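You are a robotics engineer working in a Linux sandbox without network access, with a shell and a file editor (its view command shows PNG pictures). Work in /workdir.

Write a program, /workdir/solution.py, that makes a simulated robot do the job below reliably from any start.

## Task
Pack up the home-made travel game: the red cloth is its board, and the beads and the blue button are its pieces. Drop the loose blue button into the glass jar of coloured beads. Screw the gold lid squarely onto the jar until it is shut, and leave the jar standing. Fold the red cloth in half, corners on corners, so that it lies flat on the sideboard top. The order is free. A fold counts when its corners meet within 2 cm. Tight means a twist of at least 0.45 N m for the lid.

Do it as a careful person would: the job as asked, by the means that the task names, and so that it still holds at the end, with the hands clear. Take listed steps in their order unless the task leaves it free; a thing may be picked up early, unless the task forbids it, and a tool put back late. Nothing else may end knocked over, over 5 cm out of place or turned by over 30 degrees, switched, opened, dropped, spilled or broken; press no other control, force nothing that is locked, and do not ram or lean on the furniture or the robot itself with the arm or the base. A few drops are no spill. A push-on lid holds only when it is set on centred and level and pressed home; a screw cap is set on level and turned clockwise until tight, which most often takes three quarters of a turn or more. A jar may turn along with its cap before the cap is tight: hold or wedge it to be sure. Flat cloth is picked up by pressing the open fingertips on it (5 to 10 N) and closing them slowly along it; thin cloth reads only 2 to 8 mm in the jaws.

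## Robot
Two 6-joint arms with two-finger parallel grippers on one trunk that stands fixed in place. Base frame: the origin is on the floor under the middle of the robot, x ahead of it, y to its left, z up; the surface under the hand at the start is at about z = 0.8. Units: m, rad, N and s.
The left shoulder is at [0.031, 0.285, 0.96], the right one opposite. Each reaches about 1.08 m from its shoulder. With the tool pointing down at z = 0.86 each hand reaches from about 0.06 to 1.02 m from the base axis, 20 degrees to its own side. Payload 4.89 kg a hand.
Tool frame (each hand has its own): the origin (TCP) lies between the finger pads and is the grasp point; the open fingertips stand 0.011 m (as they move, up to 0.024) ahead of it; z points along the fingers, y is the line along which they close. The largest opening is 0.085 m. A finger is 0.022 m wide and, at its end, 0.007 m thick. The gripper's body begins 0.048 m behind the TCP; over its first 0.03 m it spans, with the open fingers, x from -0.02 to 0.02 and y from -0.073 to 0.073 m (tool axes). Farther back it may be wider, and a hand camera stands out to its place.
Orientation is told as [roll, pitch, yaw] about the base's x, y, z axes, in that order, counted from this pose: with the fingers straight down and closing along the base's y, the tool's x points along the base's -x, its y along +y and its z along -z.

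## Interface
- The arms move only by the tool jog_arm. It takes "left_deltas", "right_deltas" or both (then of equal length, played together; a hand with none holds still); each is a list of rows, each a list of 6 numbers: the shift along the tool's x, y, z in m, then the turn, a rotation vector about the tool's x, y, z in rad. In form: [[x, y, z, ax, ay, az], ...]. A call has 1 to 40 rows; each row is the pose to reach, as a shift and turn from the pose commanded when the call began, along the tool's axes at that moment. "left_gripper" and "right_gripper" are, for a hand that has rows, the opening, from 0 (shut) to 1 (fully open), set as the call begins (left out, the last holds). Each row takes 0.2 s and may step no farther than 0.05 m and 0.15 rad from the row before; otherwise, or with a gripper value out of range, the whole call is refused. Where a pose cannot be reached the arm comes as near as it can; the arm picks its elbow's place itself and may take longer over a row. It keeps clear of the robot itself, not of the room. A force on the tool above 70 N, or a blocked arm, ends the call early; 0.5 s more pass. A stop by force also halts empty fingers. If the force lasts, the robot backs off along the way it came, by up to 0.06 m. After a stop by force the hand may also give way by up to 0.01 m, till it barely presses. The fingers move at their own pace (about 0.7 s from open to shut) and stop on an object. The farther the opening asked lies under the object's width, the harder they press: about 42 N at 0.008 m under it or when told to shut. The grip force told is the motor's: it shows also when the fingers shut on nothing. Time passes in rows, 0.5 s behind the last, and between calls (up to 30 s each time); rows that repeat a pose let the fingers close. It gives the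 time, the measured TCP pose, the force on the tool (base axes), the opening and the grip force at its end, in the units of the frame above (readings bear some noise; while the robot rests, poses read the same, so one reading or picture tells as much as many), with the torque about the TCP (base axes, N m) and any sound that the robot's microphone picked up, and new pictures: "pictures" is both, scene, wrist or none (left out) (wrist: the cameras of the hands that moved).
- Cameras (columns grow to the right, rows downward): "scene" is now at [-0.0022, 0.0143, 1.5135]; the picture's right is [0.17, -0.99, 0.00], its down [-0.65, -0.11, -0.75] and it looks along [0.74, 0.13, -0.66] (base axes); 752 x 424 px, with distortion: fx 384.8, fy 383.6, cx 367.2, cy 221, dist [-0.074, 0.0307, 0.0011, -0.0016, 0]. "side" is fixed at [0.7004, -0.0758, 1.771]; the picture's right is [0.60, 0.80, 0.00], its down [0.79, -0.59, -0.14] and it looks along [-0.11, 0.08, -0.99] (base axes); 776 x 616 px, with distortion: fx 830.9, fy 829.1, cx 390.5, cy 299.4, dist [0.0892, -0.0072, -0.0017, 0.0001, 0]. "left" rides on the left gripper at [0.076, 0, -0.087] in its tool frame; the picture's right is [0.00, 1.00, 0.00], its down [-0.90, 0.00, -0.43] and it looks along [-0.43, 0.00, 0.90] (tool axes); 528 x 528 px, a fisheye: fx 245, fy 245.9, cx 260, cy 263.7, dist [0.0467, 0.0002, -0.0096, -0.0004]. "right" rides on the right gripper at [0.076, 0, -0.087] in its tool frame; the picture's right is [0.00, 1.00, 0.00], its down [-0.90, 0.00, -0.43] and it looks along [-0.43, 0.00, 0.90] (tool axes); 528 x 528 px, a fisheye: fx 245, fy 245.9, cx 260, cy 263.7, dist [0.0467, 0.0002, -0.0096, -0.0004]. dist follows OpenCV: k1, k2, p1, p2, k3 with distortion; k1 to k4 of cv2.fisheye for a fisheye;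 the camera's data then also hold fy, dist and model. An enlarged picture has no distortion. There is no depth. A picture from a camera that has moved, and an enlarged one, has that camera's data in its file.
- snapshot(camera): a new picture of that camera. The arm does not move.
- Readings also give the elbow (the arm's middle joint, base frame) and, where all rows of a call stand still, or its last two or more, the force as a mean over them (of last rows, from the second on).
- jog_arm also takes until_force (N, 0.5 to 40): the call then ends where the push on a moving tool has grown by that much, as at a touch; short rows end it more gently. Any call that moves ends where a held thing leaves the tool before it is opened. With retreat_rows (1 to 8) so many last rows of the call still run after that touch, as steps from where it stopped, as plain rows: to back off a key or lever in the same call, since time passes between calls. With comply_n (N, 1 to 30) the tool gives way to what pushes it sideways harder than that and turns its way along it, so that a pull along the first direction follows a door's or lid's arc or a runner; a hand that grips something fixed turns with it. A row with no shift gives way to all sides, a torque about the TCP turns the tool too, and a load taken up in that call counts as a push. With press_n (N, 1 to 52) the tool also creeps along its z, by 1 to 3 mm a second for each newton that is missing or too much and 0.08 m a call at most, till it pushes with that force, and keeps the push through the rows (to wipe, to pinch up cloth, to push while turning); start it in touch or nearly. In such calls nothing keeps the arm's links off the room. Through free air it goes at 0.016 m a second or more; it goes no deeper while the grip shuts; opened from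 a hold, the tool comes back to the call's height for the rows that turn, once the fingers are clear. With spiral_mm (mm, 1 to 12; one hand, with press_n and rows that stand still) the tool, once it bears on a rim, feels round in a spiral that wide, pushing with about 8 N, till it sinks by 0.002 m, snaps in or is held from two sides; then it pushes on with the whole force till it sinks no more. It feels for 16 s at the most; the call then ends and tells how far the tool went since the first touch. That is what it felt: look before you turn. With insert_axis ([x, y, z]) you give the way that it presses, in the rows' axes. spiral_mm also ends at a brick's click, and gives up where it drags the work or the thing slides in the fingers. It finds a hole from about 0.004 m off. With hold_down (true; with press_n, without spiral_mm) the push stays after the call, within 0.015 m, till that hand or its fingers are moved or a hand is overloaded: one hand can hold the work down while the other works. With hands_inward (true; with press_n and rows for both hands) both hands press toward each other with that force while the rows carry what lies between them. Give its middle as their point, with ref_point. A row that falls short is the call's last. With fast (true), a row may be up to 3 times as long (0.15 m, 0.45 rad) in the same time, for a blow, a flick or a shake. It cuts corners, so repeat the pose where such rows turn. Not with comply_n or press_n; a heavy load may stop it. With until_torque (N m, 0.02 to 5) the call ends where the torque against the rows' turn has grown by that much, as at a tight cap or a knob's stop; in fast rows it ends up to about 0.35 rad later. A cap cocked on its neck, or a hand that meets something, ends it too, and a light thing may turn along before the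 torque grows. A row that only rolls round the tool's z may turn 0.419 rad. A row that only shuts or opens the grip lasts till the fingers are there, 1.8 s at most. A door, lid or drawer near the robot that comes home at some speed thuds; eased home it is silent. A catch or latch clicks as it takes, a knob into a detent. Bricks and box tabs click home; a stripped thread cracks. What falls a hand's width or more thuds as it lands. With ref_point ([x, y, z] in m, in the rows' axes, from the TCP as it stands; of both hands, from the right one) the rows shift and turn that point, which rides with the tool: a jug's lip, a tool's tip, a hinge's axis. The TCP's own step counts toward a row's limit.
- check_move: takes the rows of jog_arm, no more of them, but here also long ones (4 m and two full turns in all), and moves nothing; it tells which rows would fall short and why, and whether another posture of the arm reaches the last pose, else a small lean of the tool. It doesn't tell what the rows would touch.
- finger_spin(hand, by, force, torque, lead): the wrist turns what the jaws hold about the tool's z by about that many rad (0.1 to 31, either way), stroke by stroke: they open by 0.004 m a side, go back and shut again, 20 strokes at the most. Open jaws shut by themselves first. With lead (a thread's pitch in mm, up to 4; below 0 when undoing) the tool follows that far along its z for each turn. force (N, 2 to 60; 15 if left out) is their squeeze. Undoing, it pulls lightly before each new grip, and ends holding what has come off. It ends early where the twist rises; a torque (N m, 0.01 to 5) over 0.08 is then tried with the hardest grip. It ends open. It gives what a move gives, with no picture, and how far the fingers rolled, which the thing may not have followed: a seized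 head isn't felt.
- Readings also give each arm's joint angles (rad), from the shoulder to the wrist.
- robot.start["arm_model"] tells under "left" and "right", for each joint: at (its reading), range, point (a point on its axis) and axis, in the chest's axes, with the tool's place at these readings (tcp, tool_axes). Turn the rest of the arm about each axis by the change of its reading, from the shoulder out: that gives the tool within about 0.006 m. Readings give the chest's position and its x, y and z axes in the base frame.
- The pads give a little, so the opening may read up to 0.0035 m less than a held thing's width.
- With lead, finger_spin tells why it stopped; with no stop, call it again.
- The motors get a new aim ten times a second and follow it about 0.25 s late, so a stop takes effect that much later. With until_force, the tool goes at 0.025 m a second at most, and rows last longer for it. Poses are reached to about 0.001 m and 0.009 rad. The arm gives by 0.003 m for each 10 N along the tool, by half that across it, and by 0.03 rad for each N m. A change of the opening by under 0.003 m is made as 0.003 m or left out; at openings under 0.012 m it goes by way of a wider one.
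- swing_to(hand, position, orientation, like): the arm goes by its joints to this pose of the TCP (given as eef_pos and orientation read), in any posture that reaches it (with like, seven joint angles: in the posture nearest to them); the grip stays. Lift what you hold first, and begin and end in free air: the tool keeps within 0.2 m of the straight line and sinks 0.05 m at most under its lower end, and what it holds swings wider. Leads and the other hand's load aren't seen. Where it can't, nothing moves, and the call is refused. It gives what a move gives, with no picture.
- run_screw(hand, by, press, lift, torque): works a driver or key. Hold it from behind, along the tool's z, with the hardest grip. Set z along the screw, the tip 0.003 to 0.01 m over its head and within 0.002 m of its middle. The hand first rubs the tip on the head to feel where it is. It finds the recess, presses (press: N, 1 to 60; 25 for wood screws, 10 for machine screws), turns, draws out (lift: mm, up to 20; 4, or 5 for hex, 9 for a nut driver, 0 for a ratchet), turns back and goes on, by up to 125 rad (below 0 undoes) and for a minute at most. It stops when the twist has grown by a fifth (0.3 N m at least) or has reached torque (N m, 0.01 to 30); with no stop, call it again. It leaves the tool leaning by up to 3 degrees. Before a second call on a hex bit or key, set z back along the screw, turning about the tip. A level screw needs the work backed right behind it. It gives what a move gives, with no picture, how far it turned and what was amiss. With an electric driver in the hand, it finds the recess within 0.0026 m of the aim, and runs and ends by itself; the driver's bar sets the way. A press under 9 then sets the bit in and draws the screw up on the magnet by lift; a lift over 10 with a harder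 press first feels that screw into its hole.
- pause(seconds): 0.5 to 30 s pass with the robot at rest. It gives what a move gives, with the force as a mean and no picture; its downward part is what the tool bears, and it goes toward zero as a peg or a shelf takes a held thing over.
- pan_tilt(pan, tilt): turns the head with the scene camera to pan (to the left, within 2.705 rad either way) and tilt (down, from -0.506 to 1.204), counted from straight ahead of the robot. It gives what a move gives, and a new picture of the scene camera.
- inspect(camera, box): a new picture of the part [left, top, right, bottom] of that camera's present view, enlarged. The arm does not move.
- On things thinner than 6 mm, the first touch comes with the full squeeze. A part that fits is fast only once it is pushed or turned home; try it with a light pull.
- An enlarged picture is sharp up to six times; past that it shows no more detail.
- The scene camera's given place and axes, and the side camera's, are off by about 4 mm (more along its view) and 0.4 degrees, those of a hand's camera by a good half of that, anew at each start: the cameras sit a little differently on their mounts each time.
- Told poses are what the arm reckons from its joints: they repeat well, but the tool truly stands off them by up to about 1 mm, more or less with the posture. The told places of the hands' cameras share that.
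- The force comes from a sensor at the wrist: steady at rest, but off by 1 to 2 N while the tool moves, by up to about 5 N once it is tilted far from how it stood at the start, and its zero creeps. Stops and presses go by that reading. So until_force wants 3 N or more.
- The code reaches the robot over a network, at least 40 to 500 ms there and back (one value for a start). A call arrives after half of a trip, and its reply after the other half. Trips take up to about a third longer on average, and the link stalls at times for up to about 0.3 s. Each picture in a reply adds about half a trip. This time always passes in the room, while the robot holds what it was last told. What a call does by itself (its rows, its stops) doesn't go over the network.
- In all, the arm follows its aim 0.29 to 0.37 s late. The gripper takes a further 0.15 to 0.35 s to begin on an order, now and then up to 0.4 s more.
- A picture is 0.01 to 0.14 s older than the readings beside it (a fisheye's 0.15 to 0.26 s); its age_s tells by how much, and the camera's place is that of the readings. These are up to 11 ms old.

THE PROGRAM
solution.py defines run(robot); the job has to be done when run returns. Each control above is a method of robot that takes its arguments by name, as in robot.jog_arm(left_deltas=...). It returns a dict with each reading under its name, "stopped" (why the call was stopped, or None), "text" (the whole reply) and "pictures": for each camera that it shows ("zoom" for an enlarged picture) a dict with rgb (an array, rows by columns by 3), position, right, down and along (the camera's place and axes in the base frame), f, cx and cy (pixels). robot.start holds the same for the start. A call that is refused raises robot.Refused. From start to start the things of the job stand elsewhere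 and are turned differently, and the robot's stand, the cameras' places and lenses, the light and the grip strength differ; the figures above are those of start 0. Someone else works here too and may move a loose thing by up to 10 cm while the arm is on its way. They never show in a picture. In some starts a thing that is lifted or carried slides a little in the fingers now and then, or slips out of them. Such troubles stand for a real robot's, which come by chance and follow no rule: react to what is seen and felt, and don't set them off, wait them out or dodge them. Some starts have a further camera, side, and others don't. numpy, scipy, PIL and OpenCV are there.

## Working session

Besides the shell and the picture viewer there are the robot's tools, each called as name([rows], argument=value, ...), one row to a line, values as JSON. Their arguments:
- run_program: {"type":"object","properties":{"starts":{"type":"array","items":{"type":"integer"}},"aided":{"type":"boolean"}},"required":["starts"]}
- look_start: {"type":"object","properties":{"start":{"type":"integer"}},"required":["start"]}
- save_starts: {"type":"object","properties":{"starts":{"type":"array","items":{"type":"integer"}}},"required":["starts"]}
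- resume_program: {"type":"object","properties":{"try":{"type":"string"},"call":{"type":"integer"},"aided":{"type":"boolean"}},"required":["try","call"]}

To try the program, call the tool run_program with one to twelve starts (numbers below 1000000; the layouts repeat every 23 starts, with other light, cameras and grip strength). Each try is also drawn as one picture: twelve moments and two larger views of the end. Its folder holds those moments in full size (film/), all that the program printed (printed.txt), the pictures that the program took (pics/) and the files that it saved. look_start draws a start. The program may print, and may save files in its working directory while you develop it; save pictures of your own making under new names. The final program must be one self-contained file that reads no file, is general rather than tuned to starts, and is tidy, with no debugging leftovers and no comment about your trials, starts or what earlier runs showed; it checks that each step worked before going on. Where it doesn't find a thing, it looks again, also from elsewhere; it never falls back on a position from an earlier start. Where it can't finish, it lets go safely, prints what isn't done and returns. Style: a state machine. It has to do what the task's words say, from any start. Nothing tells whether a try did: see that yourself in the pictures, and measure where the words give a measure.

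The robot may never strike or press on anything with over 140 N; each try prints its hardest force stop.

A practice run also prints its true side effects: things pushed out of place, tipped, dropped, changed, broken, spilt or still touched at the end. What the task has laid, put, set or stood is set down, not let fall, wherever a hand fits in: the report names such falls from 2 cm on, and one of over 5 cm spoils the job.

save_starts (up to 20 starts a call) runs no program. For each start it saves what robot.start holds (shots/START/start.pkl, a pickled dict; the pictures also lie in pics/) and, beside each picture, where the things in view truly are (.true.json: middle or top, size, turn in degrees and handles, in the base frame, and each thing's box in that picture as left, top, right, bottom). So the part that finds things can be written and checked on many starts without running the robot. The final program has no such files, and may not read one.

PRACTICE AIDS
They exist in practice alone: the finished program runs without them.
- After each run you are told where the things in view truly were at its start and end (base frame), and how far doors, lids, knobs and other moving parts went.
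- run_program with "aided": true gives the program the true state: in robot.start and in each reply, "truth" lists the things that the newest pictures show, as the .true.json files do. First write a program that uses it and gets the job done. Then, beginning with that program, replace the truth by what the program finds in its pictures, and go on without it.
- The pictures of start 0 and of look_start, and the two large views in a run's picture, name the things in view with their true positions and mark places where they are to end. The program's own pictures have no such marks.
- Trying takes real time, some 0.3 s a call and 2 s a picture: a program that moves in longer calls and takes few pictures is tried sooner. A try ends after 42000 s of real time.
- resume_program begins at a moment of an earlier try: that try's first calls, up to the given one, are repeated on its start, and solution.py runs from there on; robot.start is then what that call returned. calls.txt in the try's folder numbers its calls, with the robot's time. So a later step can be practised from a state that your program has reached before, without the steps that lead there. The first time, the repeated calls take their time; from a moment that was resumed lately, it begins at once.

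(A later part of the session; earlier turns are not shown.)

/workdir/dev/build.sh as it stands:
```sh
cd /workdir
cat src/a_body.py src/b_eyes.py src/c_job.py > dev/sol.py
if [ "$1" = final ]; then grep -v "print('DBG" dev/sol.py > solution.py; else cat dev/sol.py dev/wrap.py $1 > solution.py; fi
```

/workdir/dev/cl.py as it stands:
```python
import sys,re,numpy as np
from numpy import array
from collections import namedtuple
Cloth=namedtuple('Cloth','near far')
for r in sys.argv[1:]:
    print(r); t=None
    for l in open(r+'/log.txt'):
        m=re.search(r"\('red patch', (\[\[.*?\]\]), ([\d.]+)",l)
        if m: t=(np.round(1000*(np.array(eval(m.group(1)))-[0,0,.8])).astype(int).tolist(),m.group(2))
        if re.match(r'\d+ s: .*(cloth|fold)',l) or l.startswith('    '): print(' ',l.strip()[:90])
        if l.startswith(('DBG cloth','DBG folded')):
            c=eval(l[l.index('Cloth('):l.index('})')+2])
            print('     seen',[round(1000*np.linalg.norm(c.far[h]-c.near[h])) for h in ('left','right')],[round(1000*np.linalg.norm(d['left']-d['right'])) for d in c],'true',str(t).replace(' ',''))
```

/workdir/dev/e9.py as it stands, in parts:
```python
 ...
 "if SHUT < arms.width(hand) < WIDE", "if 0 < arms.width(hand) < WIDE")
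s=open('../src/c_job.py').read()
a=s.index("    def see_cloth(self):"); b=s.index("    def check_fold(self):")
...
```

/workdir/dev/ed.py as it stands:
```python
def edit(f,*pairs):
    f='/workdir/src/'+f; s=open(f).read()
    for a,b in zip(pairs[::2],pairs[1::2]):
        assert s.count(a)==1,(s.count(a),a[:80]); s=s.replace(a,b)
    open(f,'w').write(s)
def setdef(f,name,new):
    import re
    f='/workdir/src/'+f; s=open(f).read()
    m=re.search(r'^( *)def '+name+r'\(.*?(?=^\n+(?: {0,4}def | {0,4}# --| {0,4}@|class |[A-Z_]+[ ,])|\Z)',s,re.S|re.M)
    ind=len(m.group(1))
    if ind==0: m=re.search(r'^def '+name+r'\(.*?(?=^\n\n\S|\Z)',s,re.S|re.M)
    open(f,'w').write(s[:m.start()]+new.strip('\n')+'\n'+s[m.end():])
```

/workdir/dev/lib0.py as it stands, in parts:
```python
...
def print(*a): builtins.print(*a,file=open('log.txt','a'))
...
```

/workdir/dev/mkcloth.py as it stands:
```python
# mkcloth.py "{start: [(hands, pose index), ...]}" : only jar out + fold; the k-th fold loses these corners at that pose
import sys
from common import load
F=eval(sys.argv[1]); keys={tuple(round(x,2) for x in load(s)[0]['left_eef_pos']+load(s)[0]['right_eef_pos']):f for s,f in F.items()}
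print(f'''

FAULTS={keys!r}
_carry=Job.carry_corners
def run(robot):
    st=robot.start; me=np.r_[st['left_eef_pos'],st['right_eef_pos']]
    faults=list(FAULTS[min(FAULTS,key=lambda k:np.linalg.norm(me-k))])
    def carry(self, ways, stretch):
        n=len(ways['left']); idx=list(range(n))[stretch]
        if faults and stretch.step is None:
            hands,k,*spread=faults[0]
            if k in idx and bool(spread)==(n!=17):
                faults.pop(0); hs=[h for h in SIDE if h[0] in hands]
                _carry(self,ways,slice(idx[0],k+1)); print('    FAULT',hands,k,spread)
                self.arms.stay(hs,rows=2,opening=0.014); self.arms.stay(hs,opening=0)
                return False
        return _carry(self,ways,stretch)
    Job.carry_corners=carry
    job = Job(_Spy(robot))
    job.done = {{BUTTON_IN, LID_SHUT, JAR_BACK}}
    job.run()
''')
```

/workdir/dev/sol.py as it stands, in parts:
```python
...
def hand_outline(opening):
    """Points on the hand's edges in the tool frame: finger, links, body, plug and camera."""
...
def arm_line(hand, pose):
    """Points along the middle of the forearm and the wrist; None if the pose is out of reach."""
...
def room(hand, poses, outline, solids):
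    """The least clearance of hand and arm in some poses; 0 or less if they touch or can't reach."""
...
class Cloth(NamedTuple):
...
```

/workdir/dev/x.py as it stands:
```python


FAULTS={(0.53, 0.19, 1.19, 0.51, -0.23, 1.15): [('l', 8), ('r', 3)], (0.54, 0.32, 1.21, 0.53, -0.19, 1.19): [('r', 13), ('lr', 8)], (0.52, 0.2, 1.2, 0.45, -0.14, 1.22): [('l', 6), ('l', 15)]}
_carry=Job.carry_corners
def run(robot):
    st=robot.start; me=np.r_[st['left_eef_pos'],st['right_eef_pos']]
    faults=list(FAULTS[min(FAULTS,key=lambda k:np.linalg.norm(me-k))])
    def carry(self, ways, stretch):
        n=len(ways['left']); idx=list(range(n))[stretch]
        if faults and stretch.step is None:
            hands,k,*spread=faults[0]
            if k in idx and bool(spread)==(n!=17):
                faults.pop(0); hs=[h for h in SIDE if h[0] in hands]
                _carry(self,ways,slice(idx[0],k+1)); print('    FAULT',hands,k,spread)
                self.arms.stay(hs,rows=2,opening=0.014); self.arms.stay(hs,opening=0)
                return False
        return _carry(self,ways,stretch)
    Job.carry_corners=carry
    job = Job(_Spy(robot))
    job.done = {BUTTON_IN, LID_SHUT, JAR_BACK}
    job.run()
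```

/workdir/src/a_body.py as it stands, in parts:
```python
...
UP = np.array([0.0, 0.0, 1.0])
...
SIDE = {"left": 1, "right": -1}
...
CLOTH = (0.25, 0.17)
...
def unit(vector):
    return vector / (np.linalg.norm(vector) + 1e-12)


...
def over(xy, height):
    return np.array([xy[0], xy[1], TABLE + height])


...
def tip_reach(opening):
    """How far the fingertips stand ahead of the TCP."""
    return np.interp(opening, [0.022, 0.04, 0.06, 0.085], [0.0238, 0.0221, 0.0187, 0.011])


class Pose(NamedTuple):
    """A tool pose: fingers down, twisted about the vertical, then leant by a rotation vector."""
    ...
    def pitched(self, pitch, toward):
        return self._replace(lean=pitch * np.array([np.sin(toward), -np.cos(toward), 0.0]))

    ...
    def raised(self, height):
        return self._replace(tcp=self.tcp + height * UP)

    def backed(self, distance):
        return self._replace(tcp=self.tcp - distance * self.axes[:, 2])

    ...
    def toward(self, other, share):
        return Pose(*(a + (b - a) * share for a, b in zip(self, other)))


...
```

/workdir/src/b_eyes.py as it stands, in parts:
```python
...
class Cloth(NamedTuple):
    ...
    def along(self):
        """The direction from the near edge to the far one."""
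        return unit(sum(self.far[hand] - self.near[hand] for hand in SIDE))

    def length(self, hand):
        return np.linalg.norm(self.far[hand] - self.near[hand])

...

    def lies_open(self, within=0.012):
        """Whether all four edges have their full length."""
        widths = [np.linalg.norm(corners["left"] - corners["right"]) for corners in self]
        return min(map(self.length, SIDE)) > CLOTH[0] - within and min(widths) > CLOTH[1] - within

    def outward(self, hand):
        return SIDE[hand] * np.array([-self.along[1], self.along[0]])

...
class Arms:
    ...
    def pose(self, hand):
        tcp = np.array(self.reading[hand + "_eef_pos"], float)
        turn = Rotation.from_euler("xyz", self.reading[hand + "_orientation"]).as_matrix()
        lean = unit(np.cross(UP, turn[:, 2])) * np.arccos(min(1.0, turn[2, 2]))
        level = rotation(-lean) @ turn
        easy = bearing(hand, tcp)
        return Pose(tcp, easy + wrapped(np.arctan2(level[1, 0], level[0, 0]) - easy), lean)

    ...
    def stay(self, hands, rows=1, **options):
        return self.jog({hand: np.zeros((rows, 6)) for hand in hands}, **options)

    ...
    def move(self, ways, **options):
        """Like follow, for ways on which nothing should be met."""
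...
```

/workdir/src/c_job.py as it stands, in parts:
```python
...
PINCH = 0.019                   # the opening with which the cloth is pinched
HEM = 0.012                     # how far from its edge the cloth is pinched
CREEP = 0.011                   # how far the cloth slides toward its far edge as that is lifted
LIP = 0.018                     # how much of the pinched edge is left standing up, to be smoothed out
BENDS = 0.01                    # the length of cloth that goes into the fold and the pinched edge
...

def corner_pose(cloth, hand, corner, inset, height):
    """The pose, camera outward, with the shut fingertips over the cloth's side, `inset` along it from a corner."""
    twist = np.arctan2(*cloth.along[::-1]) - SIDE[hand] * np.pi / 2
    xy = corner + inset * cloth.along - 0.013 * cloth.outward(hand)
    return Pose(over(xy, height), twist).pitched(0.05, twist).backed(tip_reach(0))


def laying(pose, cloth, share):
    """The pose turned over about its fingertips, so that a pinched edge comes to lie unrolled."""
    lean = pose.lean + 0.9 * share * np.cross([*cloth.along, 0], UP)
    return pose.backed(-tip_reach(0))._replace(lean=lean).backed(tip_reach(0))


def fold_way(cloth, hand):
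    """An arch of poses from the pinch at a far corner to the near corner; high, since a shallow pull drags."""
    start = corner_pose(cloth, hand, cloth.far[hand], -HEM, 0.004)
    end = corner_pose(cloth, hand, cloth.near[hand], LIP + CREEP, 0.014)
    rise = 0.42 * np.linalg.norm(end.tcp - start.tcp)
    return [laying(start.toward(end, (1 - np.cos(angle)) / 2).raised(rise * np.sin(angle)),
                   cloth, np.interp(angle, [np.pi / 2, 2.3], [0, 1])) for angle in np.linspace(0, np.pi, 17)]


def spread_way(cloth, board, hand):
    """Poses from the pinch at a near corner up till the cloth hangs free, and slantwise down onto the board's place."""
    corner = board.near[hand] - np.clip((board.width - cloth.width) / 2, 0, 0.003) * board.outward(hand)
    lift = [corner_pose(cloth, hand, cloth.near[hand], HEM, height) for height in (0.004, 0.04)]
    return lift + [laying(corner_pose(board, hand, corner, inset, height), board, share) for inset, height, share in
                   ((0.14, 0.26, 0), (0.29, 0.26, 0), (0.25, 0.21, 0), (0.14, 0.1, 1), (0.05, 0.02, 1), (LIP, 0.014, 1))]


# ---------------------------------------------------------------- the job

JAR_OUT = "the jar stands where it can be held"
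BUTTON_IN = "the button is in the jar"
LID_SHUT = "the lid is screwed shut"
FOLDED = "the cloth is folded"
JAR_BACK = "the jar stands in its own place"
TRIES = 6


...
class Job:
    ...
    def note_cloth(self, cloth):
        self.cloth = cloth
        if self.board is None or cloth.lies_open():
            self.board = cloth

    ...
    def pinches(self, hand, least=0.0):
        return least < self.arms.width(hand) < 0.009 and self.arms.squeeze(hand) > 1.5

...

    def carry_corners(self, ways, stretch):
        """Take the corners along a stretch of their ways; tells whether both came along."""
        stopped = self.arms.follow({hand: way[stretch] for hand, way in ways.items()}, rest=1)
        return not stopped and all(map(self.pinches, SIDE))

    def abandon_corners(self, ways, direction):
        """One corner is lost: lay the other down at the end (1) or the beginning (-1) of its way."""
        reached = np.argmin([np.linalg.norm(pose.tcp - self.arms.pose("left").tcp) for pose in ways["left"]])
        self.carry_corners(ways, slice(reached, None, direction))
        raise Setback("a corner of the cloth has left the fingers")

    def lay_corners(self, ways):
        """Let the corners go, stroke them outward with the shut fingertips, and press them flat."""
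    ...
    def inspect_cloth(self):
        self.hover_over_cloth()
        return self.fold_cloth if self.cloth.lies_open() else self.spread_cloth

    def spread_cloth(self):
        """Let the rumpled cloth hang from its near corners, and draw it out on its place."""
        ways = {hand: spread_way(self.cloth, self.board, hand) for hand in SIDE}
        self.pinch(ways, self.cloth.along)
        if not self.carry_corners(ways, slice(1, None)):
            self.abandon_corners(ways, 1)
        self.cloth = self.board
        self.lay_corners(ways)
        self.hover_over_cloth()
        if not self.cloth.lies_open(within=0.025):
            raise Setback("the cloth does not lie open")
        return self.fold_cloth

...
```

View /workdir/dev/m.png

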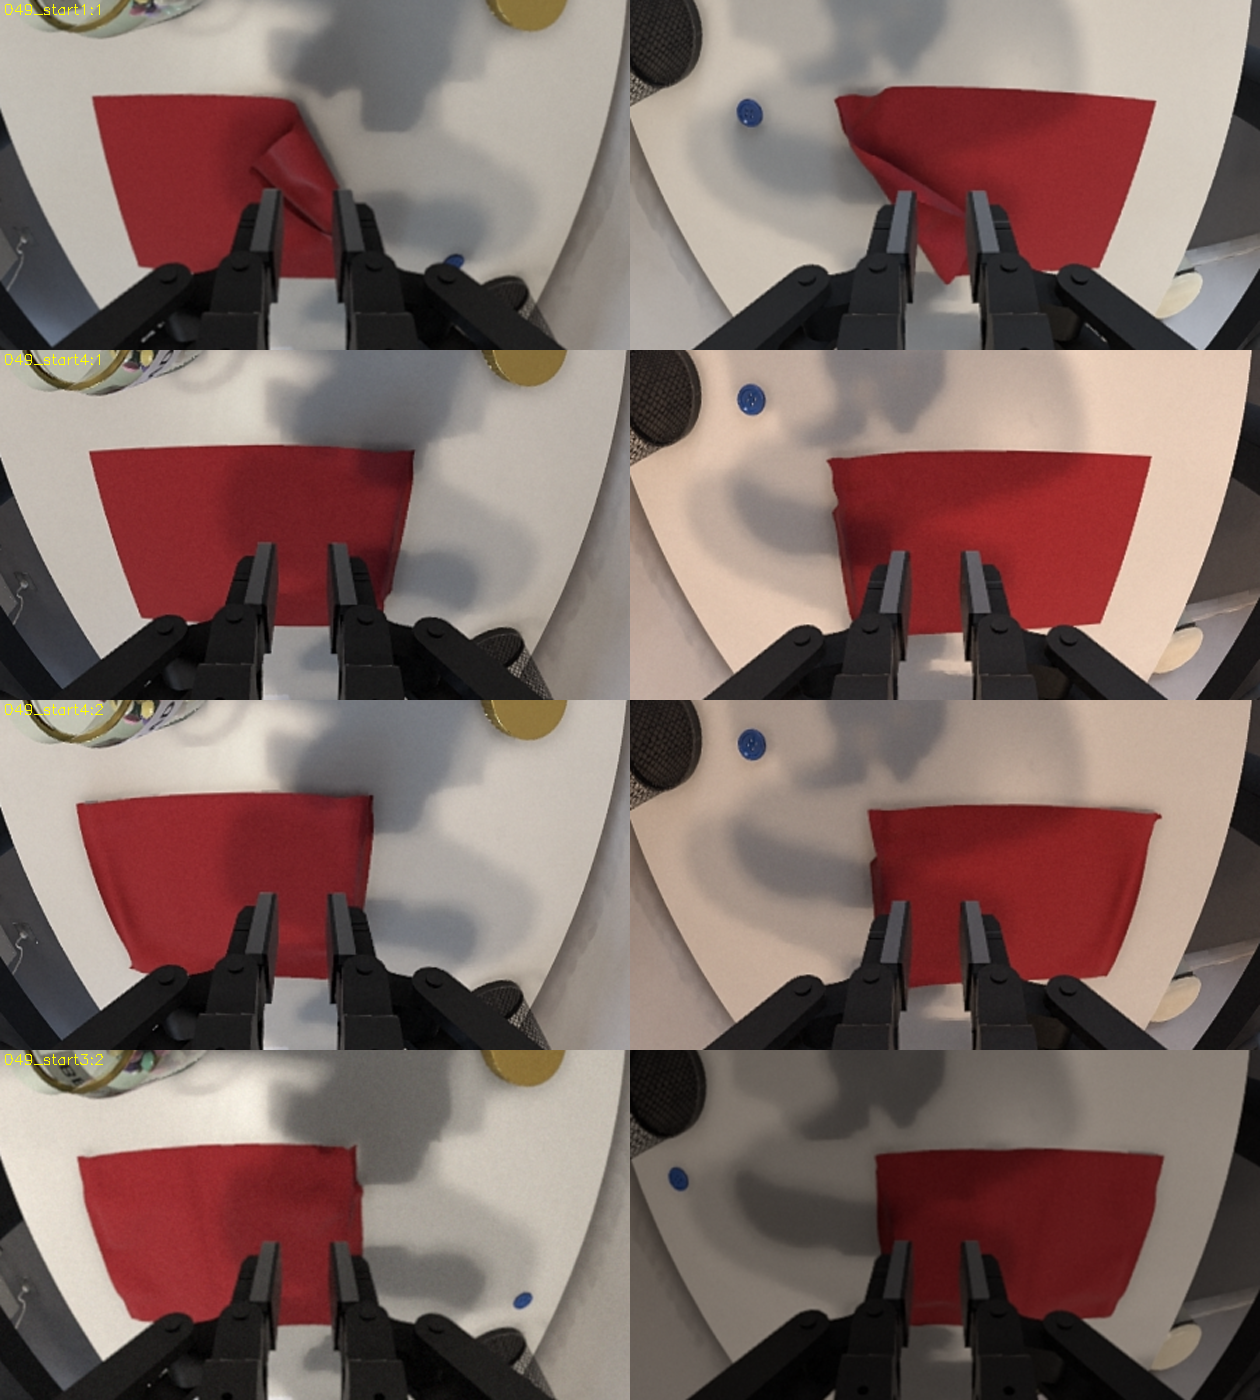

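```bash
cd /workdir/dev && cat > e10.py <<'E'
from ed import *
edit('b_eyes.py', '''        """The direction from the near edge to the far one."""
        return unit(sum(self.far[hand] - self.near[hand] for hand in SIDE))
''', '''        """The direction away from the near edge."""
        x, y = unit(self.near["left"] - self.near["right"])
        return np.array([y, -x])
''', '''    def lies_open(self, within=0.012):
        """Whether all four edges have their full length."""
        widths = [np.linalg.norm(corners["left"] - corners["right"]) for corners in self]
        return min(map(self.length, SIDE)) > CLOTH[0] - within and min(widths) > CLOTH[1] - within
''', '''    def shortfall(self):
        """The most that an edge lacks of its full length."""
        widths = [np.linalg.norm(corners["left"] - corners["right"]) for corners in self]
        return max(CLOTH[0] - min(map(self.length, SIDE)), CLOTH[1] - min(widths))
''')
s=open('../src/c_job.py').read()
a=s.index("def laying("); b=s.index("# ---------------------------------------------------------------- the job")
s=s[:a]+'''def fold_way(cloth, hand):
    """An arch of poses from the pinch at a far corner to the near corner.

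    The arch is high, since a shallow pull drags the cloth. On the way down the hand turns over
    with the cloth, so that the pinched edge comes to lie unrolled.
    """
    start = corner_pose(cloth, hand, cloth.far[hand], -HEM, 0.004)
    end = corner_pose(cloth, hand, cloth.near[hand], LIP + CREEP, 0.014)
    rise, axis = 0.42 * np.linalg.norm(end.tcp - start.tcp), np.cross([*cloth.along, 0], UP)
    way = []
    for angle in np.linspace(0, np.pi, 17):
        tips = start.toward(end, (1 - np.cos(angle)) / 2).backed(-tip_reach(0)).raised(rise * np.sin(angle))
        lean = tips.lean + np.interp(angle, [np.pi / 2, 2.3], [0, 0.9]) * axis
        way.append(tips._replace(lean=lean).backed(tip_reach(0)))
    return way


def spread_way(cloth, board, hand):
    """Poses from the pinch at a near corner up till the cloth hangs free, and slantwise down to the board's place."""
    corner = board.near[hand] - np.clip((board.width - cloth.width) / 2, 0, 0.003) * board.outward(hand)
    return ([corner_pose(cloth, hand, cloth.near[hand], HEM, height) for height in (0.004, 0.04)]
            + [corner_pose(board, hand, corner, inset, height)
               for inset, height in ((0.14, 0.26), (0.29, 0.26), (0.25, 0.21), (0.05, 0.015), (HEM, 0.004))])


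'''+s[b:]
open('../src/c_job.py','w').write(s)
edit('c_job.py', 'HEM = 0.012  ', 'HEM = 0.0145 ', 'LIP = 0.018', 'LIP = 0.02 ',
 'cloth.lies_open():\n', 'cloth.shortfall() < 0.012:\n',
 'if self.cloth.lies_open() else', 'if self.cloth.shortfall() < 0.03 else',
 'if not self.cloth.lies_open(within=0.025):', 'if self.cloth.shortfall() > 0.045:',
 '''        self.carry_corners(ways, slice(reached, None, direction))
''', '''        self.carry_corners(ways, slice(reached, None, direction))
        self.unpinch(ways, 0 if direction < 0 else -1)
''',
 '''        self.cloth = self.board
        self.lay_corners(ways)
''', '''        self.unpinch(ways, -1)
''',
 '''    def carry_corners(self''', '''    def unpinch(self, ways, end):
        """Press the pleats down at one end of the ways, and part the fingers to draw them flat."""
        arms, hands = self.arms, [hand for hand in SIDE if self.pinches(hand)]
        if hands:
            arms.move({hand: [ways[hand][end]] for hand in hands})
            arms.stay(hands, rows=5, press_n=6)
            arms.stay(hands, rows=5, opening=PINCH + 0.005, press_n=6)
            arms.move({hand: [arms.pose(hand).raised(0.02)] for hand in hands})

    def carry_corners(self''')
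E
python3 e10.py; sed -i 's/job.done = {{BUTTON_IN, LID_SHUT, JAR_BACK}}/job.done = {{LID_SHUT, JAR_BACK}}; job.pick_button = job.achieved/' mkcloth.py
python3 mkcloth.py "{1:[('l',8)], 3:[('r',13)], 4:[('l',6)], 5:[('lr',8)]}" > x.py && echo "TRIES=3" >> x.py && cd .. && sh dev/build.sh dev/x.py && python3 -c "import solution"
```

```text
(no output)
```

run_program(starts=[1,3,4,5], aided=true)

```text
start 1: the program ran to its end; ended at 230 s after 119 calls; force stops 0; side effects: bead jar was pushed out of place; picture: runs/050_start1/film.png
truly, at the start (base frame, m): button middle [0.847, -0.107, 0.802], turned -113.0 degrees; bead jar middle [0.914, -0.029, 0.854], turned -109.0 degrees; red patch middle [0.67, -0.02, 0.8], its own corners [[0.539, -0.096, 0.8], [0.789, -0.114, 0.8], [0.801, 0.056, 0.8], [0.551, 0.073, 0.8]], 100% lying open; sideboard top top [0.72, 0.15, 0.8], turned -90.0 degrees; press dial middle [0.511, 0.29, 0.85], turned to 0.0 degrees (shut 0.0, open 270.0); heart pattern middle [0.585, -0.38, 0.8], its own corners [[0.475, -0.235, 0.8], [0.485, -0.532, 0.8], [0.695, -0.525, 0.8], [0.685, -0.228, 0.8]], 100% lying open; press power key middle [0.518, 0.355, 0.832], slid to -0.0 (shut 0.0, open 0.002); press platen middle [0.687, 0.57, 1.048], turned to 55.0 degrees (shut 0.0, open 55.0)
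truly, at the end (base frame, m): button middle [0.847, -0.107, 0.802], turned -113.0 degrees; bead jar middle [0.636, 0.152, 0.854], turned -109.0 degrees; red patch middle [0.672, -0.028, 0.804], its own corners [[0.547, -0.096, 0.8], [0.792, -0.108, 0.801], [0.684, -0.006, 0.813], [0.566, 0.073, 0.8]], 82% lying open; sideboard top top [0.72, 0.15, 0.8], turned -90.0 degrees; press dial middle [0.511, 0.29, 0.85], turned to 0.0 degrees (shut 0.0, open 270.0); press power key middle [0.518, 0.355, 0.832], slid to -0.0 (shut 0.0, open 0.002); heart pattern middle [0.585, -0.38, 0.8], its own corners [[0.475, -0.235, 0.8], [0.485, -0.532, 0.8], [0.695, -0.525, 0.8], [0.685, -0.228, 0.8]], 100% lying open; heat press middle [0.673, 0.485, 0.867], turned -90.0 degrees
truly, parts that move: press dial turns from 0 (shut) to 270 (open) degrees: 0 at the start, 0 to 0 on the way, 0 at the end; press power key slides from 0 (shut) to 2 (open) mm: -0 at the start, -0 to -0 on the way, -0 at the end; press platen turns from 0 (shut) to 55 (open) degrees: 55 at the start, 55 to 55 on the way, 55 at the end; small buttons drawer slides from 0 (shut) to 90 (open) mm: 0 at the start, 0 to 0 on the way, 0 at the end; small stones drawer slides from 0 (shut) to 90 (open) mm: 0 at the start, 0 to 0 on the way, 0 at the end; small thread drawer slides from 0 (shut) to 90 (open) mm: 0 at the start, 0 to 0 on the way, 0 at the end; small spares drawer slides from 0 (shut) to 90 (open) mm: 0 at the start, 0 to 0 on the way, 0 at the end; top sideboard drawer slides from 0 (shut) to 408 (open) mm: 0 at the start, 0 to 0 on the way, 0 at the end
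    FAULT l 8 []
    a corner of the cloth has left the fingers
    there is no room to handle the cloth
    there is no room to handle the cloth
NOT done: the cloth is folded

start 3: the program ran to its end; ended at 155 s after 84 calls; force stops 0; side effects: none; picture: runs/050_start3/film.png
truly, at the start (base frame, m): button middle [0.875, -0.053, 0.802], turned 31.0 degrees; bead jar middle [0.789, -0.01, 0.854], turned -28.0 degrees; red patch middle [0.62, 0.03, 0.8], its own corners [[0.489, -0.046, 0.8], [0.739, -0.064, 0.8], [0.751, 0.106, 0.8], [0.501, 0.123, 0.8]], 100% lying open; sideboard top top [0.67, 0.2, 0.8], turned -90.0 degrees; press platen middle [0.637, 0.62, 1.048], turned to 55.0 degrees (shut 0.0, open 55.0); press dial middle [0.461, 0.34, 0.85], turned to 0.0 degrees (shut 0.0, open 270.0); press power key middle [0.468, 0.405, 0.832], slid to -0.0 (shut 0.0, open 0.002); heart pattern middle [0.535, -0.33, 0.8], its own corners [[0.425, -0.185, 0.8], [0.435, -0.482, 0.8], [0.645, -0.475, 0.8], [0.635, -0.178, 0.8]], 100% lying open; heat press middle [0.623, 0.535, 0.867], turned -90.0 degrees
truly, at the end (base frame, m): button middle [0.875, -0.053, 0.802], turned 31.0 degrees; bead jar middle [0.592, 0.203, 0.854], turned -27.0 degrees; red patch middle [0.561, 0.032, 0.803], its own corners [[0.5, -0.048, 0.8], [0.519, -0.039, 0.804], [0.522, 0.118, 0.81], [0.519, 0.121, 0.8]], 46% lying open; sideboard top top [0.67, 0.2, 0.8], turned -90.0 degrees; press dial middle [0.461, 0.34, 0.85], turned to 0.0 degrees (shut 0.0, open 270.0); press power key middle [0.468, 0.405, 0.832], slid to -0.0 (shut 0.0, open 0.002); heart pattern middle [0.535, -0.33, 0.8], its own corners [[0.425, -0.185, 0.8], [0.435, -0.482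, 0.8], [0.645, -0.475, 0.8], [0.635, -0.178, 0.8]], 100% lying open; heat press middle [0.623, 0.535, 0.867], turned -90.0 degrees
truly, parts that move: press platen turns from 0 (shut) to 55 (open) degrees: 55 at the start, 55 to 55 on the way, 55 at the end; press dial turns from 0 (shut) to 270 (open) degrees: 0 at the start, 0 to 0 on the way, 0 at the end; press power key slides from 0 (shut) to 2 (open) mm: -0 at the start, -0 to -0 on the way, -0 at the end; small buttons drawer slides from 0 (shut) to 90 (open) mm: 0 at the start, 0 to 0 on the way, 0 at the end; small stones drawer slides from 0 (shut) to 90 (open) mm: 0 at the start, 0 to 0 on the way, 0 at the end; small thread drawer slides from 0 (shut) to 90 (open) mm: 0 at the start, 0 to 0 on the way, 0 at the end; small spares drawer slides from 0 (shut) to 90 (open) mm: 0 at the start, 0 to 0 on the way, 0 at the end; top sideboard drawer slides from 0 (shut) to 408 (open) mm: 0 at the start, 0 to 0 on the way, 0 at the end
    FAULT r 13 []
    a corner of the cloth has left the fingers

start 4: the program ran to its end; ended at 140 s after 81 calls; force stops 0; side effects: none; picture: runs/050_start4/film.png
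truly, at the start (base frame, m): button middle [0.78, -0.158, 0.802], turned 133.0 degrees; bead jar middle [0.837, 0.034, 0.854], turned 29.0 degrees; red patch middle [0.62, -0.02, 0.8], its own corners [[0.489, -0.096, 0.8], [0.739, -0.114, 0.8], [0.751, 0.056, 0.8], [0.501, 0.074, 0.8]], 100% lying open; sideboard top top [0.67, 0.15, 0.8], turned -90.0 degrees; press dial middle [0.461, 0.29, 0.85], turned to 0.0 degrees (shut 0.0, open 270.0); press power key middle [0.468, 0.355, 0.832], slid to -0.0 (shut 0.0, open 0.002); press platen middle [0.637, 0.57, 1.048], turned to 55.0 degrees (shut 0.0, open 55.0)
truly, at the end (base frame, m): button middle [0.78, -0.158, 0.802], turned 133.0 degrees; bead jar middle [0.592, 0.153, 0.854], turned 29.0 degrees; red patch middle [0.563, -0.008, 0.803], its own corners [[0.503, -0.086, 0.8], [0.502, -0.08, 0.801], [0.525, 0.078, 0.81], [0.522, 0.083, 0.8]], 46% lying open; sideboard top top [0.67, 0.15, 0.8], turned -90.0 degrees; press dial middle [0.461, 0.29, 0.85], turned to 0.0 degrees (shut 0.0, open 270.0); press power key middle [0.468, 0.355, 0.832], slid to -0.0 (shut 0.0, open 0.002); heart pattern middle [0.535, -0.38, 0.8], its own corners [[0.425, -0.235, 0.8], [0.435, -0.532, 0.8], [0.645, -0.525, 0.8], [0.635, -0.228, 0.8]], 100% lying open; heat press middle [0.622, 0.485, 0.867], turned -90.0 degrees; press platen middle [0.637, 0.57, 1.048], turned to 55.0 degrees (shut 0.0, open 55.0)
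truly, parts that move: press dial turns from 0 (shut) to 270 (open) degrees: 0 at the start, 0 to 0 on the way, 0 at the end; press power key slides from 0 (shut) to 2 (open) mm: -0 at the start, -0 to -0 on the way, -0 at the end; press platen turns from 0 (shut) to 55 (open) degrees: 55 at the start, 55 to 55 on the way, 55 at the end; small buttons drawer slides from 0 (shut) to 90 (open) mm: 0 at the start, 0 to 0 on the way, 0 at the end; small stones drawer slides from 0 (shut) to 90 (open) mm: 0 at the start, 0 to 0 on the way, 0 at the end; small thread drawer slides from 0 (shut) to 90 (open) mm: 0 at the start, 0 to 0 on the way, 0 at the end; small spares drawer slides from 0 (shut) to 90 (open) mm: 0 at the start, 0 to 0 on the way, 0 at the end; top sideboard drawer slides from 0 (shut) to 408 (open) mm: 0 at the start, 0 to 0 on the way, 0 at the end
    FAULT l 6 []
    a corner of the cloth has left the fingers

start 5: the program ran to its end; ended at 204 s after 114 calls; force stops 0; side effects: bead jar was pushed out of place; picture: runs/050_start5/film.png
truly, at the start (base frame, m): button middle [0.83, -0.186, 0.802], turned 92.0 degrees; bead jar middle [1.002, 0.183, 0.854], turned -95.0 degrees; red patch middle [0.72, -0.02, 0.8], its own corners [[0.589, -0.096, 0.8], [0.839, -0.114, 0.8], [0.851, 0.056, 0.8], [0.601, 0.074, 0.8]], 100% lying open; sideboard top top [0.77, 0.15, 0.8], turned -90.0 degrees; press dial middle [0.561, 0.29, 0.85], turned to 0.0 degrees (shut 0.0, open 270.0); press power key middle [0.568, 0.355, 0.832], slid to -0.0 (shut 0.0, open 0.002); heart pattern middle [0.635, -0.38, 0.8], its own corners [[0.525, -0.235, 0.8], [0.535, -0.532, 0.8], [0.745, -0.525, 0.8], [0.735, -0.228, 0.8]], 100%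 lying open; press platen middle [0.737, 0.57, 1.048], turned to 55.0 degrees (shut 0.0, open 55.0); heat press middle [0.722, 0.485, 0.867], turned -90.0 degrees
truly, at the end (base frame, m): button middle [0.83, -0.186, 0.802], turned 92.0 degrees; bead jar middle [0.661, 0.152, 0.854], turned -92.0 degrees; red patch middle [0.704, -0.021, 0.804], its own corners [[0.596, -0.096, 0.8], [0.711, -0.107, 0.81], [0.72, 0.061, 0.812], [0.611, 0.074, 0.8]], 70% lying open; sideboard top top [0.77, 0.15, 0.8], turned -90.0 degrees; press dial middle [0.561, 0.29, 0.85], turned to 0.0 degrees (shut 0.0, open 270.0); press power key middle [0.568, 0.355, 0.832], slid to -0.0 (shut 0.0, open 0.002); heart pattern middle [0.635, -0.38, 0.8], its own corners [[0.525, -0.235, 0.8], [0.535, -0.532, 0.8], [0.745, -0.525, 0.8], [0.735, -0.228, 0.8]], 100% lying open
truly, parts that move: press dial turns from 0 (shut) to 270 (open) degrees: 0 at the start, 0 to 0 on the way, 0 at the end; press power key slides from 0 (shut) to 2 (open) mm: -0 at the start, -0 to -0 on the way, -0 at the end; press platen turns from 0 (shut) to 55 (open) degrees: 55 at the start, 55 to 55 on the way, 55 at the end; small buttons drawer slides from 0 (shut) to 90 (open) mm: 0 at the start, 0 to 0 on the way, 0 at the end; small stones drawer slides from 0 (shut) to 90 (open) mm: 0 at the start, 0 to 0 on the way, 0 at the end; small thread drawer slides from 0 (shut) to 90 (open) mm: 0 at the start, 0 to 0 on the way, 0 at the end; small spares drawer slides from 0 (shut) to 90 (open) mm: 0 at the start, 0 to 0 on the way, 0 at the end; top sideboard drawer slides from 0 (shut) to 408 (open) mm: 0 at the start, 0 to 0 on the way, 0 at the end
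    FAULT lr 8 []
    a corner of the cloth has left the fingers
    there is no room to handle the cloth
    there is no room to handle the cloth
NOT done: the cloth is folded
```

```bash
cd /workdir && cp dev/final_v1.py solution.py; python3 dev/cl.py runs/050_*
```

```text
runs/050_start1
  51 s: inspect_cloth
     seen [248, 248] [169, 169] true ([[539,-96,0],[789,-114,0],[801,56,0],[551,73,0]],'0.801')
  56 s: fold_cloth
  FAULT l 8 []
  a corner of the cloth has left the fingers
  105 s: inspect_cloth
     seen [153, 242] [169, 170] true ([[547,-96,0],[792,-108,1],[684,-6,13],[566,73,0]],'0.827')
  112 s: spread_cloth
  there is no room to handle the cloth
  166 s: inspect_cloth
     seen [151, 241] [169, 172] true ([[547,-96,0],[792,-108,1],[684,-6,13],[566,73,0]],'0.827')
  170 s: spread_cloth
  there is no room to handle the cloth
runs/050_start3
  47 s: inspect_cloth
     seen [246, 246] [167, 166] true ([[489,-46,0],[739,-64,0],[751,106,0],[501,123,0]],'0.801')
  51 s: fold_cloth
  FAULT r 13 []
  a corner of the cloth has left the fingers
  105 s: inspect_cloth
     seen [231, 226] [166, 161] true ([[499,-48,0],[717,-54,0],[742,104,4],[510,122,0]],'0.813')
  111 s: fold_cloth
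  145 s: check_fold
     seen [107, 107] [168, 168] true ([[500,-48,0],[519,-39,4],[522,118,10],[519,121,0]],'0.812')
runs/050_start4
  45 s: inspect_cloth
     seen [249, 248] [167, 168] true ([[489,-96,0],[739,-114,0],[751,56,0],[501,74,0]],'0.801')
  49 s: fold_cloth
  FAULT l 6 []
  a corner of the cloth has left the fingers
  96 s: inspect_cloth
     seen [233, 240] [168, 158] true ([[493,-85,0],[733,-112,3],[748,48,1],[517,83,0]],'0.812')
  102 s: fold_cloth
  131 s: check_fold
     seen [108, 108] [168, 168] true ([[503,-86,0],[502,-80,1],[525,78,10],[522,83,0]],'0.814')
runs/050_start5
  47 s: inspect_cloth
     seen [248, 246] [167, 168] true ([[589,-96,0],[839,-114,0],[851,56,0],[601,74,0]],'0.801')
  53 s: fold_cloth
  FAULT lr 8 []
  a corner of the cloth has left the fingers
  93 s: inspect_cloth
     seen [163, 167] [168, 165] true ([[596,-96,0],[711,-107,10],[720,61,12],[611,74,0]],'0.82')
  99 s: spread_cloth
  there is no room to handle the cloth
  147 s: inspect_cloth
     seen [163, 167] [167, 164] true ([[596,-96,0],[711,-107,10],[720,61,12],[611,74,0]],'0.82')
  152 s: spread_cloth
  there is no room to handle the cloth
```

```bash
cd /workdir/dev && cat > t8.py <<'E'
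from sol import *
for x in (0.489,0.539,0.589):
  for y in (-0.05,0,0.05):
    c=Cloth({'right':np.array([x,y-0.096]),'left':np.array([x+.012,y+.074])},{'right':np.array([x+.25,y-0.114]),'left':np.array([x+.262,y+.056])})
    print(x,y,[[round(room(h,[p],hand_outline(PINCH),[]),2) for p in spread_way(c,c,h)] for h in SIDE], [max(i for i in np.arange(0,.4,.01) if arm_line(h,corner_pose(c,h,c.near[h],i,.25)) is not None) for h in SIDE])
E
python3 t8.py | sed 's/np.float64//g'
```

```text
0.489 -0.05 [[(0.21), (0.21), (0.26), -1.0, (0.32), (0.22), (0.21)], [(0.31), (0.31), (0.36), (0.44), (0.41), (0.33), (0.31)]] [(0.28), (0.36)]
0.489 0 [[(0.25), (0.25), (0.29), (0.37), (0.35), (0.26), (0.25)], [(0.27), (0.27), (0.32), (0.4), (0.38), (0.28), (0.27)]] [(0.3), (0.35000000000000003)]
0.489 0.05 [[(0.29), (0.29), (0.33), (0.4), (0.38), (0.31), (0.29)], [(0.22), (0.22), (0.28), (0.37), (0.34), (0.24), (0.22)]] [(0.33), (0.32)]
0.539 -0.05 [[(0.23), (0.23), (0.28), -1.0, (0.35), (0.24), (0.23)], [(0.33), (0.33), (0.38), (0.47), (0.44), (0.34), (0.33)]] [(0.23), (0.31)]
0.539 0 [[(0.27), (0.27), (0.32), -1.0, (0.38), (0.28), (0.27)], [(0.29), (0.29), (0.34), (0.43), (0.41), (0.3), (0.29)]] [(0.26), (0.29)]
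0.539 0.05 [[(0.31), (0.31), (0.35), -1.0, (0.41), (0.32), (0.31)], [(0.25), (0.25), (0.3), -1.0, (0.38), (0.26), (0.25)]] [(0.28), (0.27)]
0.589 -0.05 [[(0.25), (0.25), (0.31), -1.0, -1.0, (0.27), (0.25)], [(0.34), (0.34), (0.4), -1.0, (0.47), (0.36), (0.34)]] [(0.18), (0.26)]
0.589 0 [[(0.29), (0.29), (0.35), -1.0, -1.0, (0.3), (0.29)], [(0.3), (0.3), (0.37), -1.0, (0.44), (0.32), (0.3)]] [(0.21), (0.24)]
0.589 0.05 [[(0.33), (0.33), (0.38), -1.0, (0.44), (0.34), (0.33)], [(0.26), (0.26), (0.33), -1.0, -1.0, (0.28), (0.26)]] [(0.23), (0.22)]
```

```bash
cd /workdir/dev && cat > e11.py <<'E'
from ed import *
s=open('../src/c_job.py').read()
a=s.index("def corner_pose("); b=s.index("# ---------------------------------------------------------------- the job")
s=s[:a]+'''def corner_pose(cloth, hand, corner, inset, height, lean=0.0):
    """The pose, camera outward, with the shut fingertips over the cloth's side, `inset` along it from a corner."""
    twist = np.arctan2(*cloth.along[::-1]) - SIDE[hand] * np.pi / 2
    tips = Pose(over(corner + inset * cloth.along - 0.013 * cloth.outward(hand), height), twist).pitched(0.05, twist)
    return tips._replace(lean=tips.lean + lean * np.cross([*cloth.along, 0], UP)).backed(tip_reach(0))


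def fold_way(cloth, hand):
    """An arch of poses from the pinch at a far corner to the near corner.

    The arch is high, since a shallow pull drags the cloth. On the way down the hand turns over
    with the cloth, so that the pinched edge comes to lie unrolled.
    """
    start, end = cloth.far[hand] - HEM * cloth.along, cloth.near[hand] + (LIP + CREEP) * cloth.along
    rise, angles = 0.42 * np.linalg.norm(end - start), np.linspace(0, np.pi, 17)
    return [corner_pose(cloth, hand, start + share * (end - start), 0, 0.004 + 0.01 * share + rise * np.sin(angle),
                        np.interp(angle, [np.pi / 2, 2.3], [0, 0.9]))
            for angle, share in zip(angles, (1 - np.cos(angles)) / 2)]


def spread_way(cloth, board, hand):
    """Poses from the pinch at a near corner up till the cloth hangs free, and slantwise down to the board's place."""
    corner = board.near[hand] - np.clip((board.width - cloth.width) / 2, 0, 0.003) * board.outward(hand)
    slant = (0.14, 0.27, 0.7), (0.29, 0.27, 0.7), (0.25, 0.21, 0.7), (0.05, 0.015, 0), (HEM, 0.004, 0)
    return ([corner_pose(cloth, hand, cloth.near[hand], HEM, height) for height in (0.004, 0.04)]
            + [corner_pose(board, hand, corner, *place) for place in slant])


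'''+s[b:]
open('../src/c_job.py','w').write(s)
E
python3 e11.py; python3 mkcloth.py "{1:[('l',8)], 10:[('r',10)], 5:[('lr',8)]}" > x.py && echo "TRIES=3" >> x.py && cd .. && sh dev/build.sh dev/x.py && cd dev && python3 t8.py | grep -c -- "-1.0"
```

```text
0
```

run_program(starts=[1,5,10], aided=true)

```text
start 1: the program ran to its end; ended at 201 s after 97 calls; force stops 0; side effects: bead jar was pushed out of place; picture: runs/051_start1/film.png
truly, at the start (base frame, m): button middle [0.847, -0.107, 0.802], turned -113.0 degrees; bead jar middle [0.914, -0.029, 0.854], turned -109.0 degrees; red patch middle [0.67, -0.02, 0.8], its own corners [[0.539, -0.096, 0.8], [0.789, -0.114, 0.8], [0.801, 0.056, 0.8], [0.551, 0.073, 0.8]], 100% lying open; sideboard top top [0.72, 0.15, 0.8], turned -90.0 degrees; press dial middle [0.511, 0.29, 0.85], turned to 0.0 degrees (shut 0.0, open 270.0); heart pattern middle [0.585, -0.38, 0.8], its own corners [[0.475, -0.235, 0.8], [0.485, -0.532, 0.8], [0.695, -0.525, 0.8], [0.685, -0.228, 0.8]], 100% lying open; press power key middle [0.518, 0.355, 0.832], slid to -0.0 (shut 0.0, open 0.002); press platen middle [0.687, 0.57, 1.048], turned to 55.0 degrees (shut 0.0, open 55.0)
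truly, at the end (base frame, m): button middle [0.847, -0.107, 0.802], turned -113.0 degrees; bead jar middle [0.641, 0.152, 0.854], turned -109.0 degrees; red patch middle [0.607, -0.003, 0.804], its own corners [[0.564, -0.085, 0.801], [0.56, -0.081, 0.806], [0.568, 0.078, 0.807], [0.556, 0.076, 0.802]], 42% lying open; sideboard top top [0.72, 0.15, 0.8], turned -90.0 degrees; press dial middle [0.511, 0.29, 0.85], turned to 0.0 degrees (shut 0.0, open 270.0); press power key middle [0.518, 0.355, 0.832], slid to -0.0 (shut 0.0, open 0.002); heart pattern middle [0.585, -0.38, 0.8], its own corners [[0.475, -0.235, 0.8], [0.485, -0.532, 0.8], [0.695, -0.525, 0.8], [0.685, -0.228, 0.8]], 100% lying open
truly, parts that move: press dial turns from 0 (shut) to 270 (open) degrees: 0 at the start, 0 to 0 on the way, 0 at the end; press power key slides from 0 (shut) to 2 (open) mm: -0 at the start, -0 to -0 on the way, -0 at the end; press platen turns from 0 (shut) to 55 (open) degrees: 55 at the start, 55 to 55 on the way, 55 at the end; small buttons drawer slides from 0 (shut) to 90 (open) mm: 0 at the start, 0 to 0 on the way, 0 at the end; small stones drawer slides from 0 (shut) to 90 (open) mm: 0 at the start, 0 to 0 on the way, 0 at the end; small thread drawer slides from 0 (shut) to 90 (open) mm: 0 at the start, 0 to 0 on the way, 0 at the end; small spares drawer slides from 0 (shut) to 90 (open) mm: 0 at the start, 0 to 0 on the way, 0 at the end; top sideboard drawer slides from 0 (shut) to 408 (open) mm: 0 at the start, 0 to 0 on the way, 0 at the end
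    FAULT l 8 []
    a corner of the cloth has left the fingers

start 5: the program ran to its end; ended at 165 s after 88 calls; force stops 0; side effects: bead jar was pushed out of place; picture: runs/051_start5/film.png
truly, at the start (base frame, m): button middle [0.83, -0.186, 0.802], turned 92.0 degrees; bead jar middle [1.002, 0.183, 0.854], turned -95.0 degrees; red patch middle [0.72, -0.02, 0.8], its own corners [[0.589, -0.096, 0.8], [0.839, -0.114, 0.8], [0.851, 0.056, 0.8], [0.601, 0.074, 0.8]], 100% lying open; sideboard top top [0.77, 0.15, 0.8], turned -90.0 degrees; press dial middle [0.561, 0.29, 0.85], turned to 0.0 degrees (shut 0.0, open 270.0); press power key middle [0.568, 0.355, 0.832], slid to -0.0 (shut 0.0, open 0.002); heart pattern middle [0.635, -0.38, 0.8], its own corners [[0.525, -0.235, 0.8], [0.535, -0.532, 0.8], [0.745, -0.525, 0.8], [0.735, -0.228, 0.8]], 100% lying open; press platen middle [0.737, 0.57, 1.048], turned to 55.0 degrees (shut 0.0, open 55.0); heat press middle [0.722, 0.485, 0.867], turned -90.0 degrees
truly, at the end (base frame, m): button middle [0.83, -0.186, 0.802], turned 92.0 degrees; bead jar middle [0.692, 0.153, 0.854], turned -93.0 degrees; red patch middle [0.652, -0.018, 0.804], its own corners [[0.606, -0.098, 0.802], [0.618, -0.095, 0.808], [0.615, 0.064, 0.807], [0.606, 0.064, 0.801]], 42% lying open; sideboard top top [0.77, 0.15, 0.8], turned -90.0 degrees; press dial middle [0.561, 0.29, 0.85], turned to 0.0 degrees (shut 0.0, open 270.0); press power key middle [0.568, 0.355, 0.832], slid to -0.0 (shut 0.0, open 0.002); heart pattern middle [0.635, -0.38, 0.8], its own corners [[0.525, -0.235, 0.8], [0.535, -0.532, 0.8], [0.745, -0.525, 0.8], [0.735, -0.228, 0.8]], 100% lying open
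truly, parts that move: press dial turns from 0 (shut) to 270 (open) degrees: 0 at the start, 0 to 0 on the way, 0 at the end; press power key slides from 0 (shut) to 2 (open) mm: -0 at the start, -0 to -0 on the way, -0 at the end; press platen turns from 0 (shut) to 55 (open) degrees: 55 at the start, 55 to 55 on the way, 55 at the end; small buttons drawer slides from 0 (shut) to 90 (open) mm: 0 at the start, 0 to 0 on the way, 0 at the end; small stones drawer slides from 0 (shut) to 90 (open) mm: 0 at the start, 0 to 0 on the way, 0 at the end; small thread drawer slides from 0 (shut) to 90 (open) mm: 0 at the start, 0 to 0 on the way, 0 at the end; small spares drawer slides from 0 (shut) to 90 (open) mm: 0 at the start, 0 to 0 on the way, 0 at the end; top sideboard drawer slides from 0 (shut) to 408 (open) mm: 0 at the start, 0 to 0 on the way, 0 at the end
    FAULT lr 8 []
    a corner of the cloth has left the fingers

start 10: the program ran to its end; ended at 270 s after 127 calls; force stops 0; side effects: bead jar was pushed out of place; picture: runs/051_start10/film.png
truly, at the start (base frame, m): button middle [0.878, -0.215, 0.802], turned 101.0 degrees; bead jar middle [0.91, -0.108, 0.854], turned 160.0 degrees; red patch middle [0.72, -0.07, 0.8], its own corners [[0.589, -0.146, 0.8], [0.839, -0.164, 0.8], [0.851, 0.006, 0.8], [0.601, 0.023, 0.8]], 100% lying open; sideboard top top [0.77, 0.1, 0.8], turned -90.0 degrees; press dial middle [0.561, 0.24, 0.85], turned to 0.0 degrees (shut 0.0, open 270.0); press power key middle [0.568, 0.305, 0.832], slid to -0.0 (shut 0.0, open 0.002); press platen middle [0.737, 0.52, 1.048], turned to 55.0 degrees (shut 0.0, open 55.0); heat press middle [0.723, 0.435, 0.867], turned -90.0 degrees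; heart pattern middle [0.635, -0.43, 0.8], its own corners [[0.525, -0.285, 0.8], [0.535, -0.582, 0.8], [0.745, -0.575, 0.8], [0.735, -0.278, 0.8]], 100% lying open
truly, at the end (base frame, m): button middle [0.878, -0.215, 0.802], turned 101.0 degrees; bead jar middle [0.691, 0.102, 0.854], turned 160.0 degrees; red patch middle [0.707, -0.073, 0.804], its own corners [[0.797, -0.168, 0.8], [0.618, -0.139, 0.802], [0.624, 0.018, 0.8], [0.817, -0.007, 0.8]], 81% lying open; sideboard top top [0.77, 0.1, 0.8], turned -90.0 degrees; press dial middle [0.561, 0.24, 0.85], turned to 0.0 degrees (shut 0.0, open 270.0); press power key middle [0.568, 0.305, 0.832], slid to -0.0 (shut 0.0, open 0.002)
truly, parts that move: press dial turns from 0 (shut) to 270 (open) degrees: 0 at the start, 0 to 0 on the way, 0 at the end; press power key slides from 0 (shut) to 2 (open) mm: -0 at the start, -0 to -0 on the way, -0 at the end; press platen turns from 0 (shut) to 55 (open) degrees: 55 at the start, 55 to 55 on the way, 55 at the end; small buttons drawer slides from 0 (shut) to 90 (open) mm: 0 at the start, 0 to 0 on the way, 0 at the end; small stones drawer slides from 0 (shut) to 90 (open) mm: 0 at the start, 0 to 0 on the way, 0 at the end; small thread drawer slides from 0 (shut) to 90 (open) mm: 0 at the start, 0 to 0 on the way, 0 at the end; small spares drawer slides from 0 (shut) to 90 (open) mm: 0 at the start, 0 to 0 on the way, 0 at the end; top sideboard drawer slides from 0 (shut) to 408 (open) mm: 0 at the start, 0 to 0 on the way, 0 at the end
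    FAULT r 10 []
    a corner of the cloth has left the fingers
    the corners miss each other by about 1.9 cm
    the cloth does not lie open
NOT done: the cloth is folded
```

```bash
cd /workdir && cp dev/final_v1.py solution.py; python3 dev/cl.py runs/051_*
```

```text
runs/051_start1
  50 s: inspect_cloth
     seen [246, 248] [170, 169] true ([[539,-96,0],[789,-114,0],[801,56,0],[551,73,0]],'0.801')
  54 s: fold_cloth
  FAULT l 8 []
  a corner of the cloth has left the fingers
  108 s: inspect_cloth
     seen [151, 242] [169, 173] true ([[542,-93,0],[787,-107,0],[673,-5,13],[562,76,0]],'0.824')
  114 s: spread_cloth
     seen [226, 220] [161, 153] true ([[557,-94,2],[775,-100,13],[782,59,3],[554,67,2]],'0.822')
  142 s: fold_cloth
  190 s: check_fold
     seen [107, 103] [157, 167] true ([[564,-85,1],[560,-81,6],[568,78,7],[556,76,2]],'0.818')
runs/051_start10
  54 s: inspect_cloth
     seen [247, 247] [168, 169] true ([[589,-146,0],[839,-164,0],[851,6,0],[601,23,0]],'0.801')
  59 s: fold_cloth
  FAULT r 10 []
  a corner of the cloth has left the fingers
  121 s: inspect_cloth
     seen [243, 226] [169, 160] true ([[601,-150,0],[815,-152,2],[852,5,1],[606,20,0]],'0.814')
  128 s: fold_cloth
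  168 s: check_fold
     seen [107, 106] [169, 170] true ([[600,-157,0],[621,-152,5],[605,4,5],[615,13,0]],'0.814')
  the corners miss each other by about 1.9 cm
  196 s: inspect_cloth
     seen [118, 106] [158, 169] true ([[600,-157,0],[621,-152,5],[605,4,5],[615,13,0]],'0.814')
  204 s: spread_cloth
     seen [200, 191] [156, 163] true ([[797,-168,0],[618,-139,2],[624,18,0],[817,-7,0]],'0.815')
  the cloth does not lie open
runs/051_start5
  46 s: inspect_cloth
     seen [248, 248] [167, 169] true ([[589,-96,0],[839,-114,0],[851,56,0],[601,74,0]],'0.801')
  52 s: fold_cloth
  FAULT lr 8 []
  a corner of the cloth has left the fingers
  92 s: inspect_cloth
     seen [166, 165] [167, 166] true ([[600,-97,0],[715,-100,14],[734,62,11],[614,72,0]],'0.816')
  98 s: spread_cloth
     seen [219, 212] [160, 161] true ([[602,-94,3],[812,-103,0],[821,59,1],[602,67,1]],'0.815')
  122 s: fold_cloth
  155 s: check_fold
     seen [103, 99] [162, 166] true ([[606,-98,2],[618,-95,8],[615,64,7],[606,64,1]],'0.817')
```

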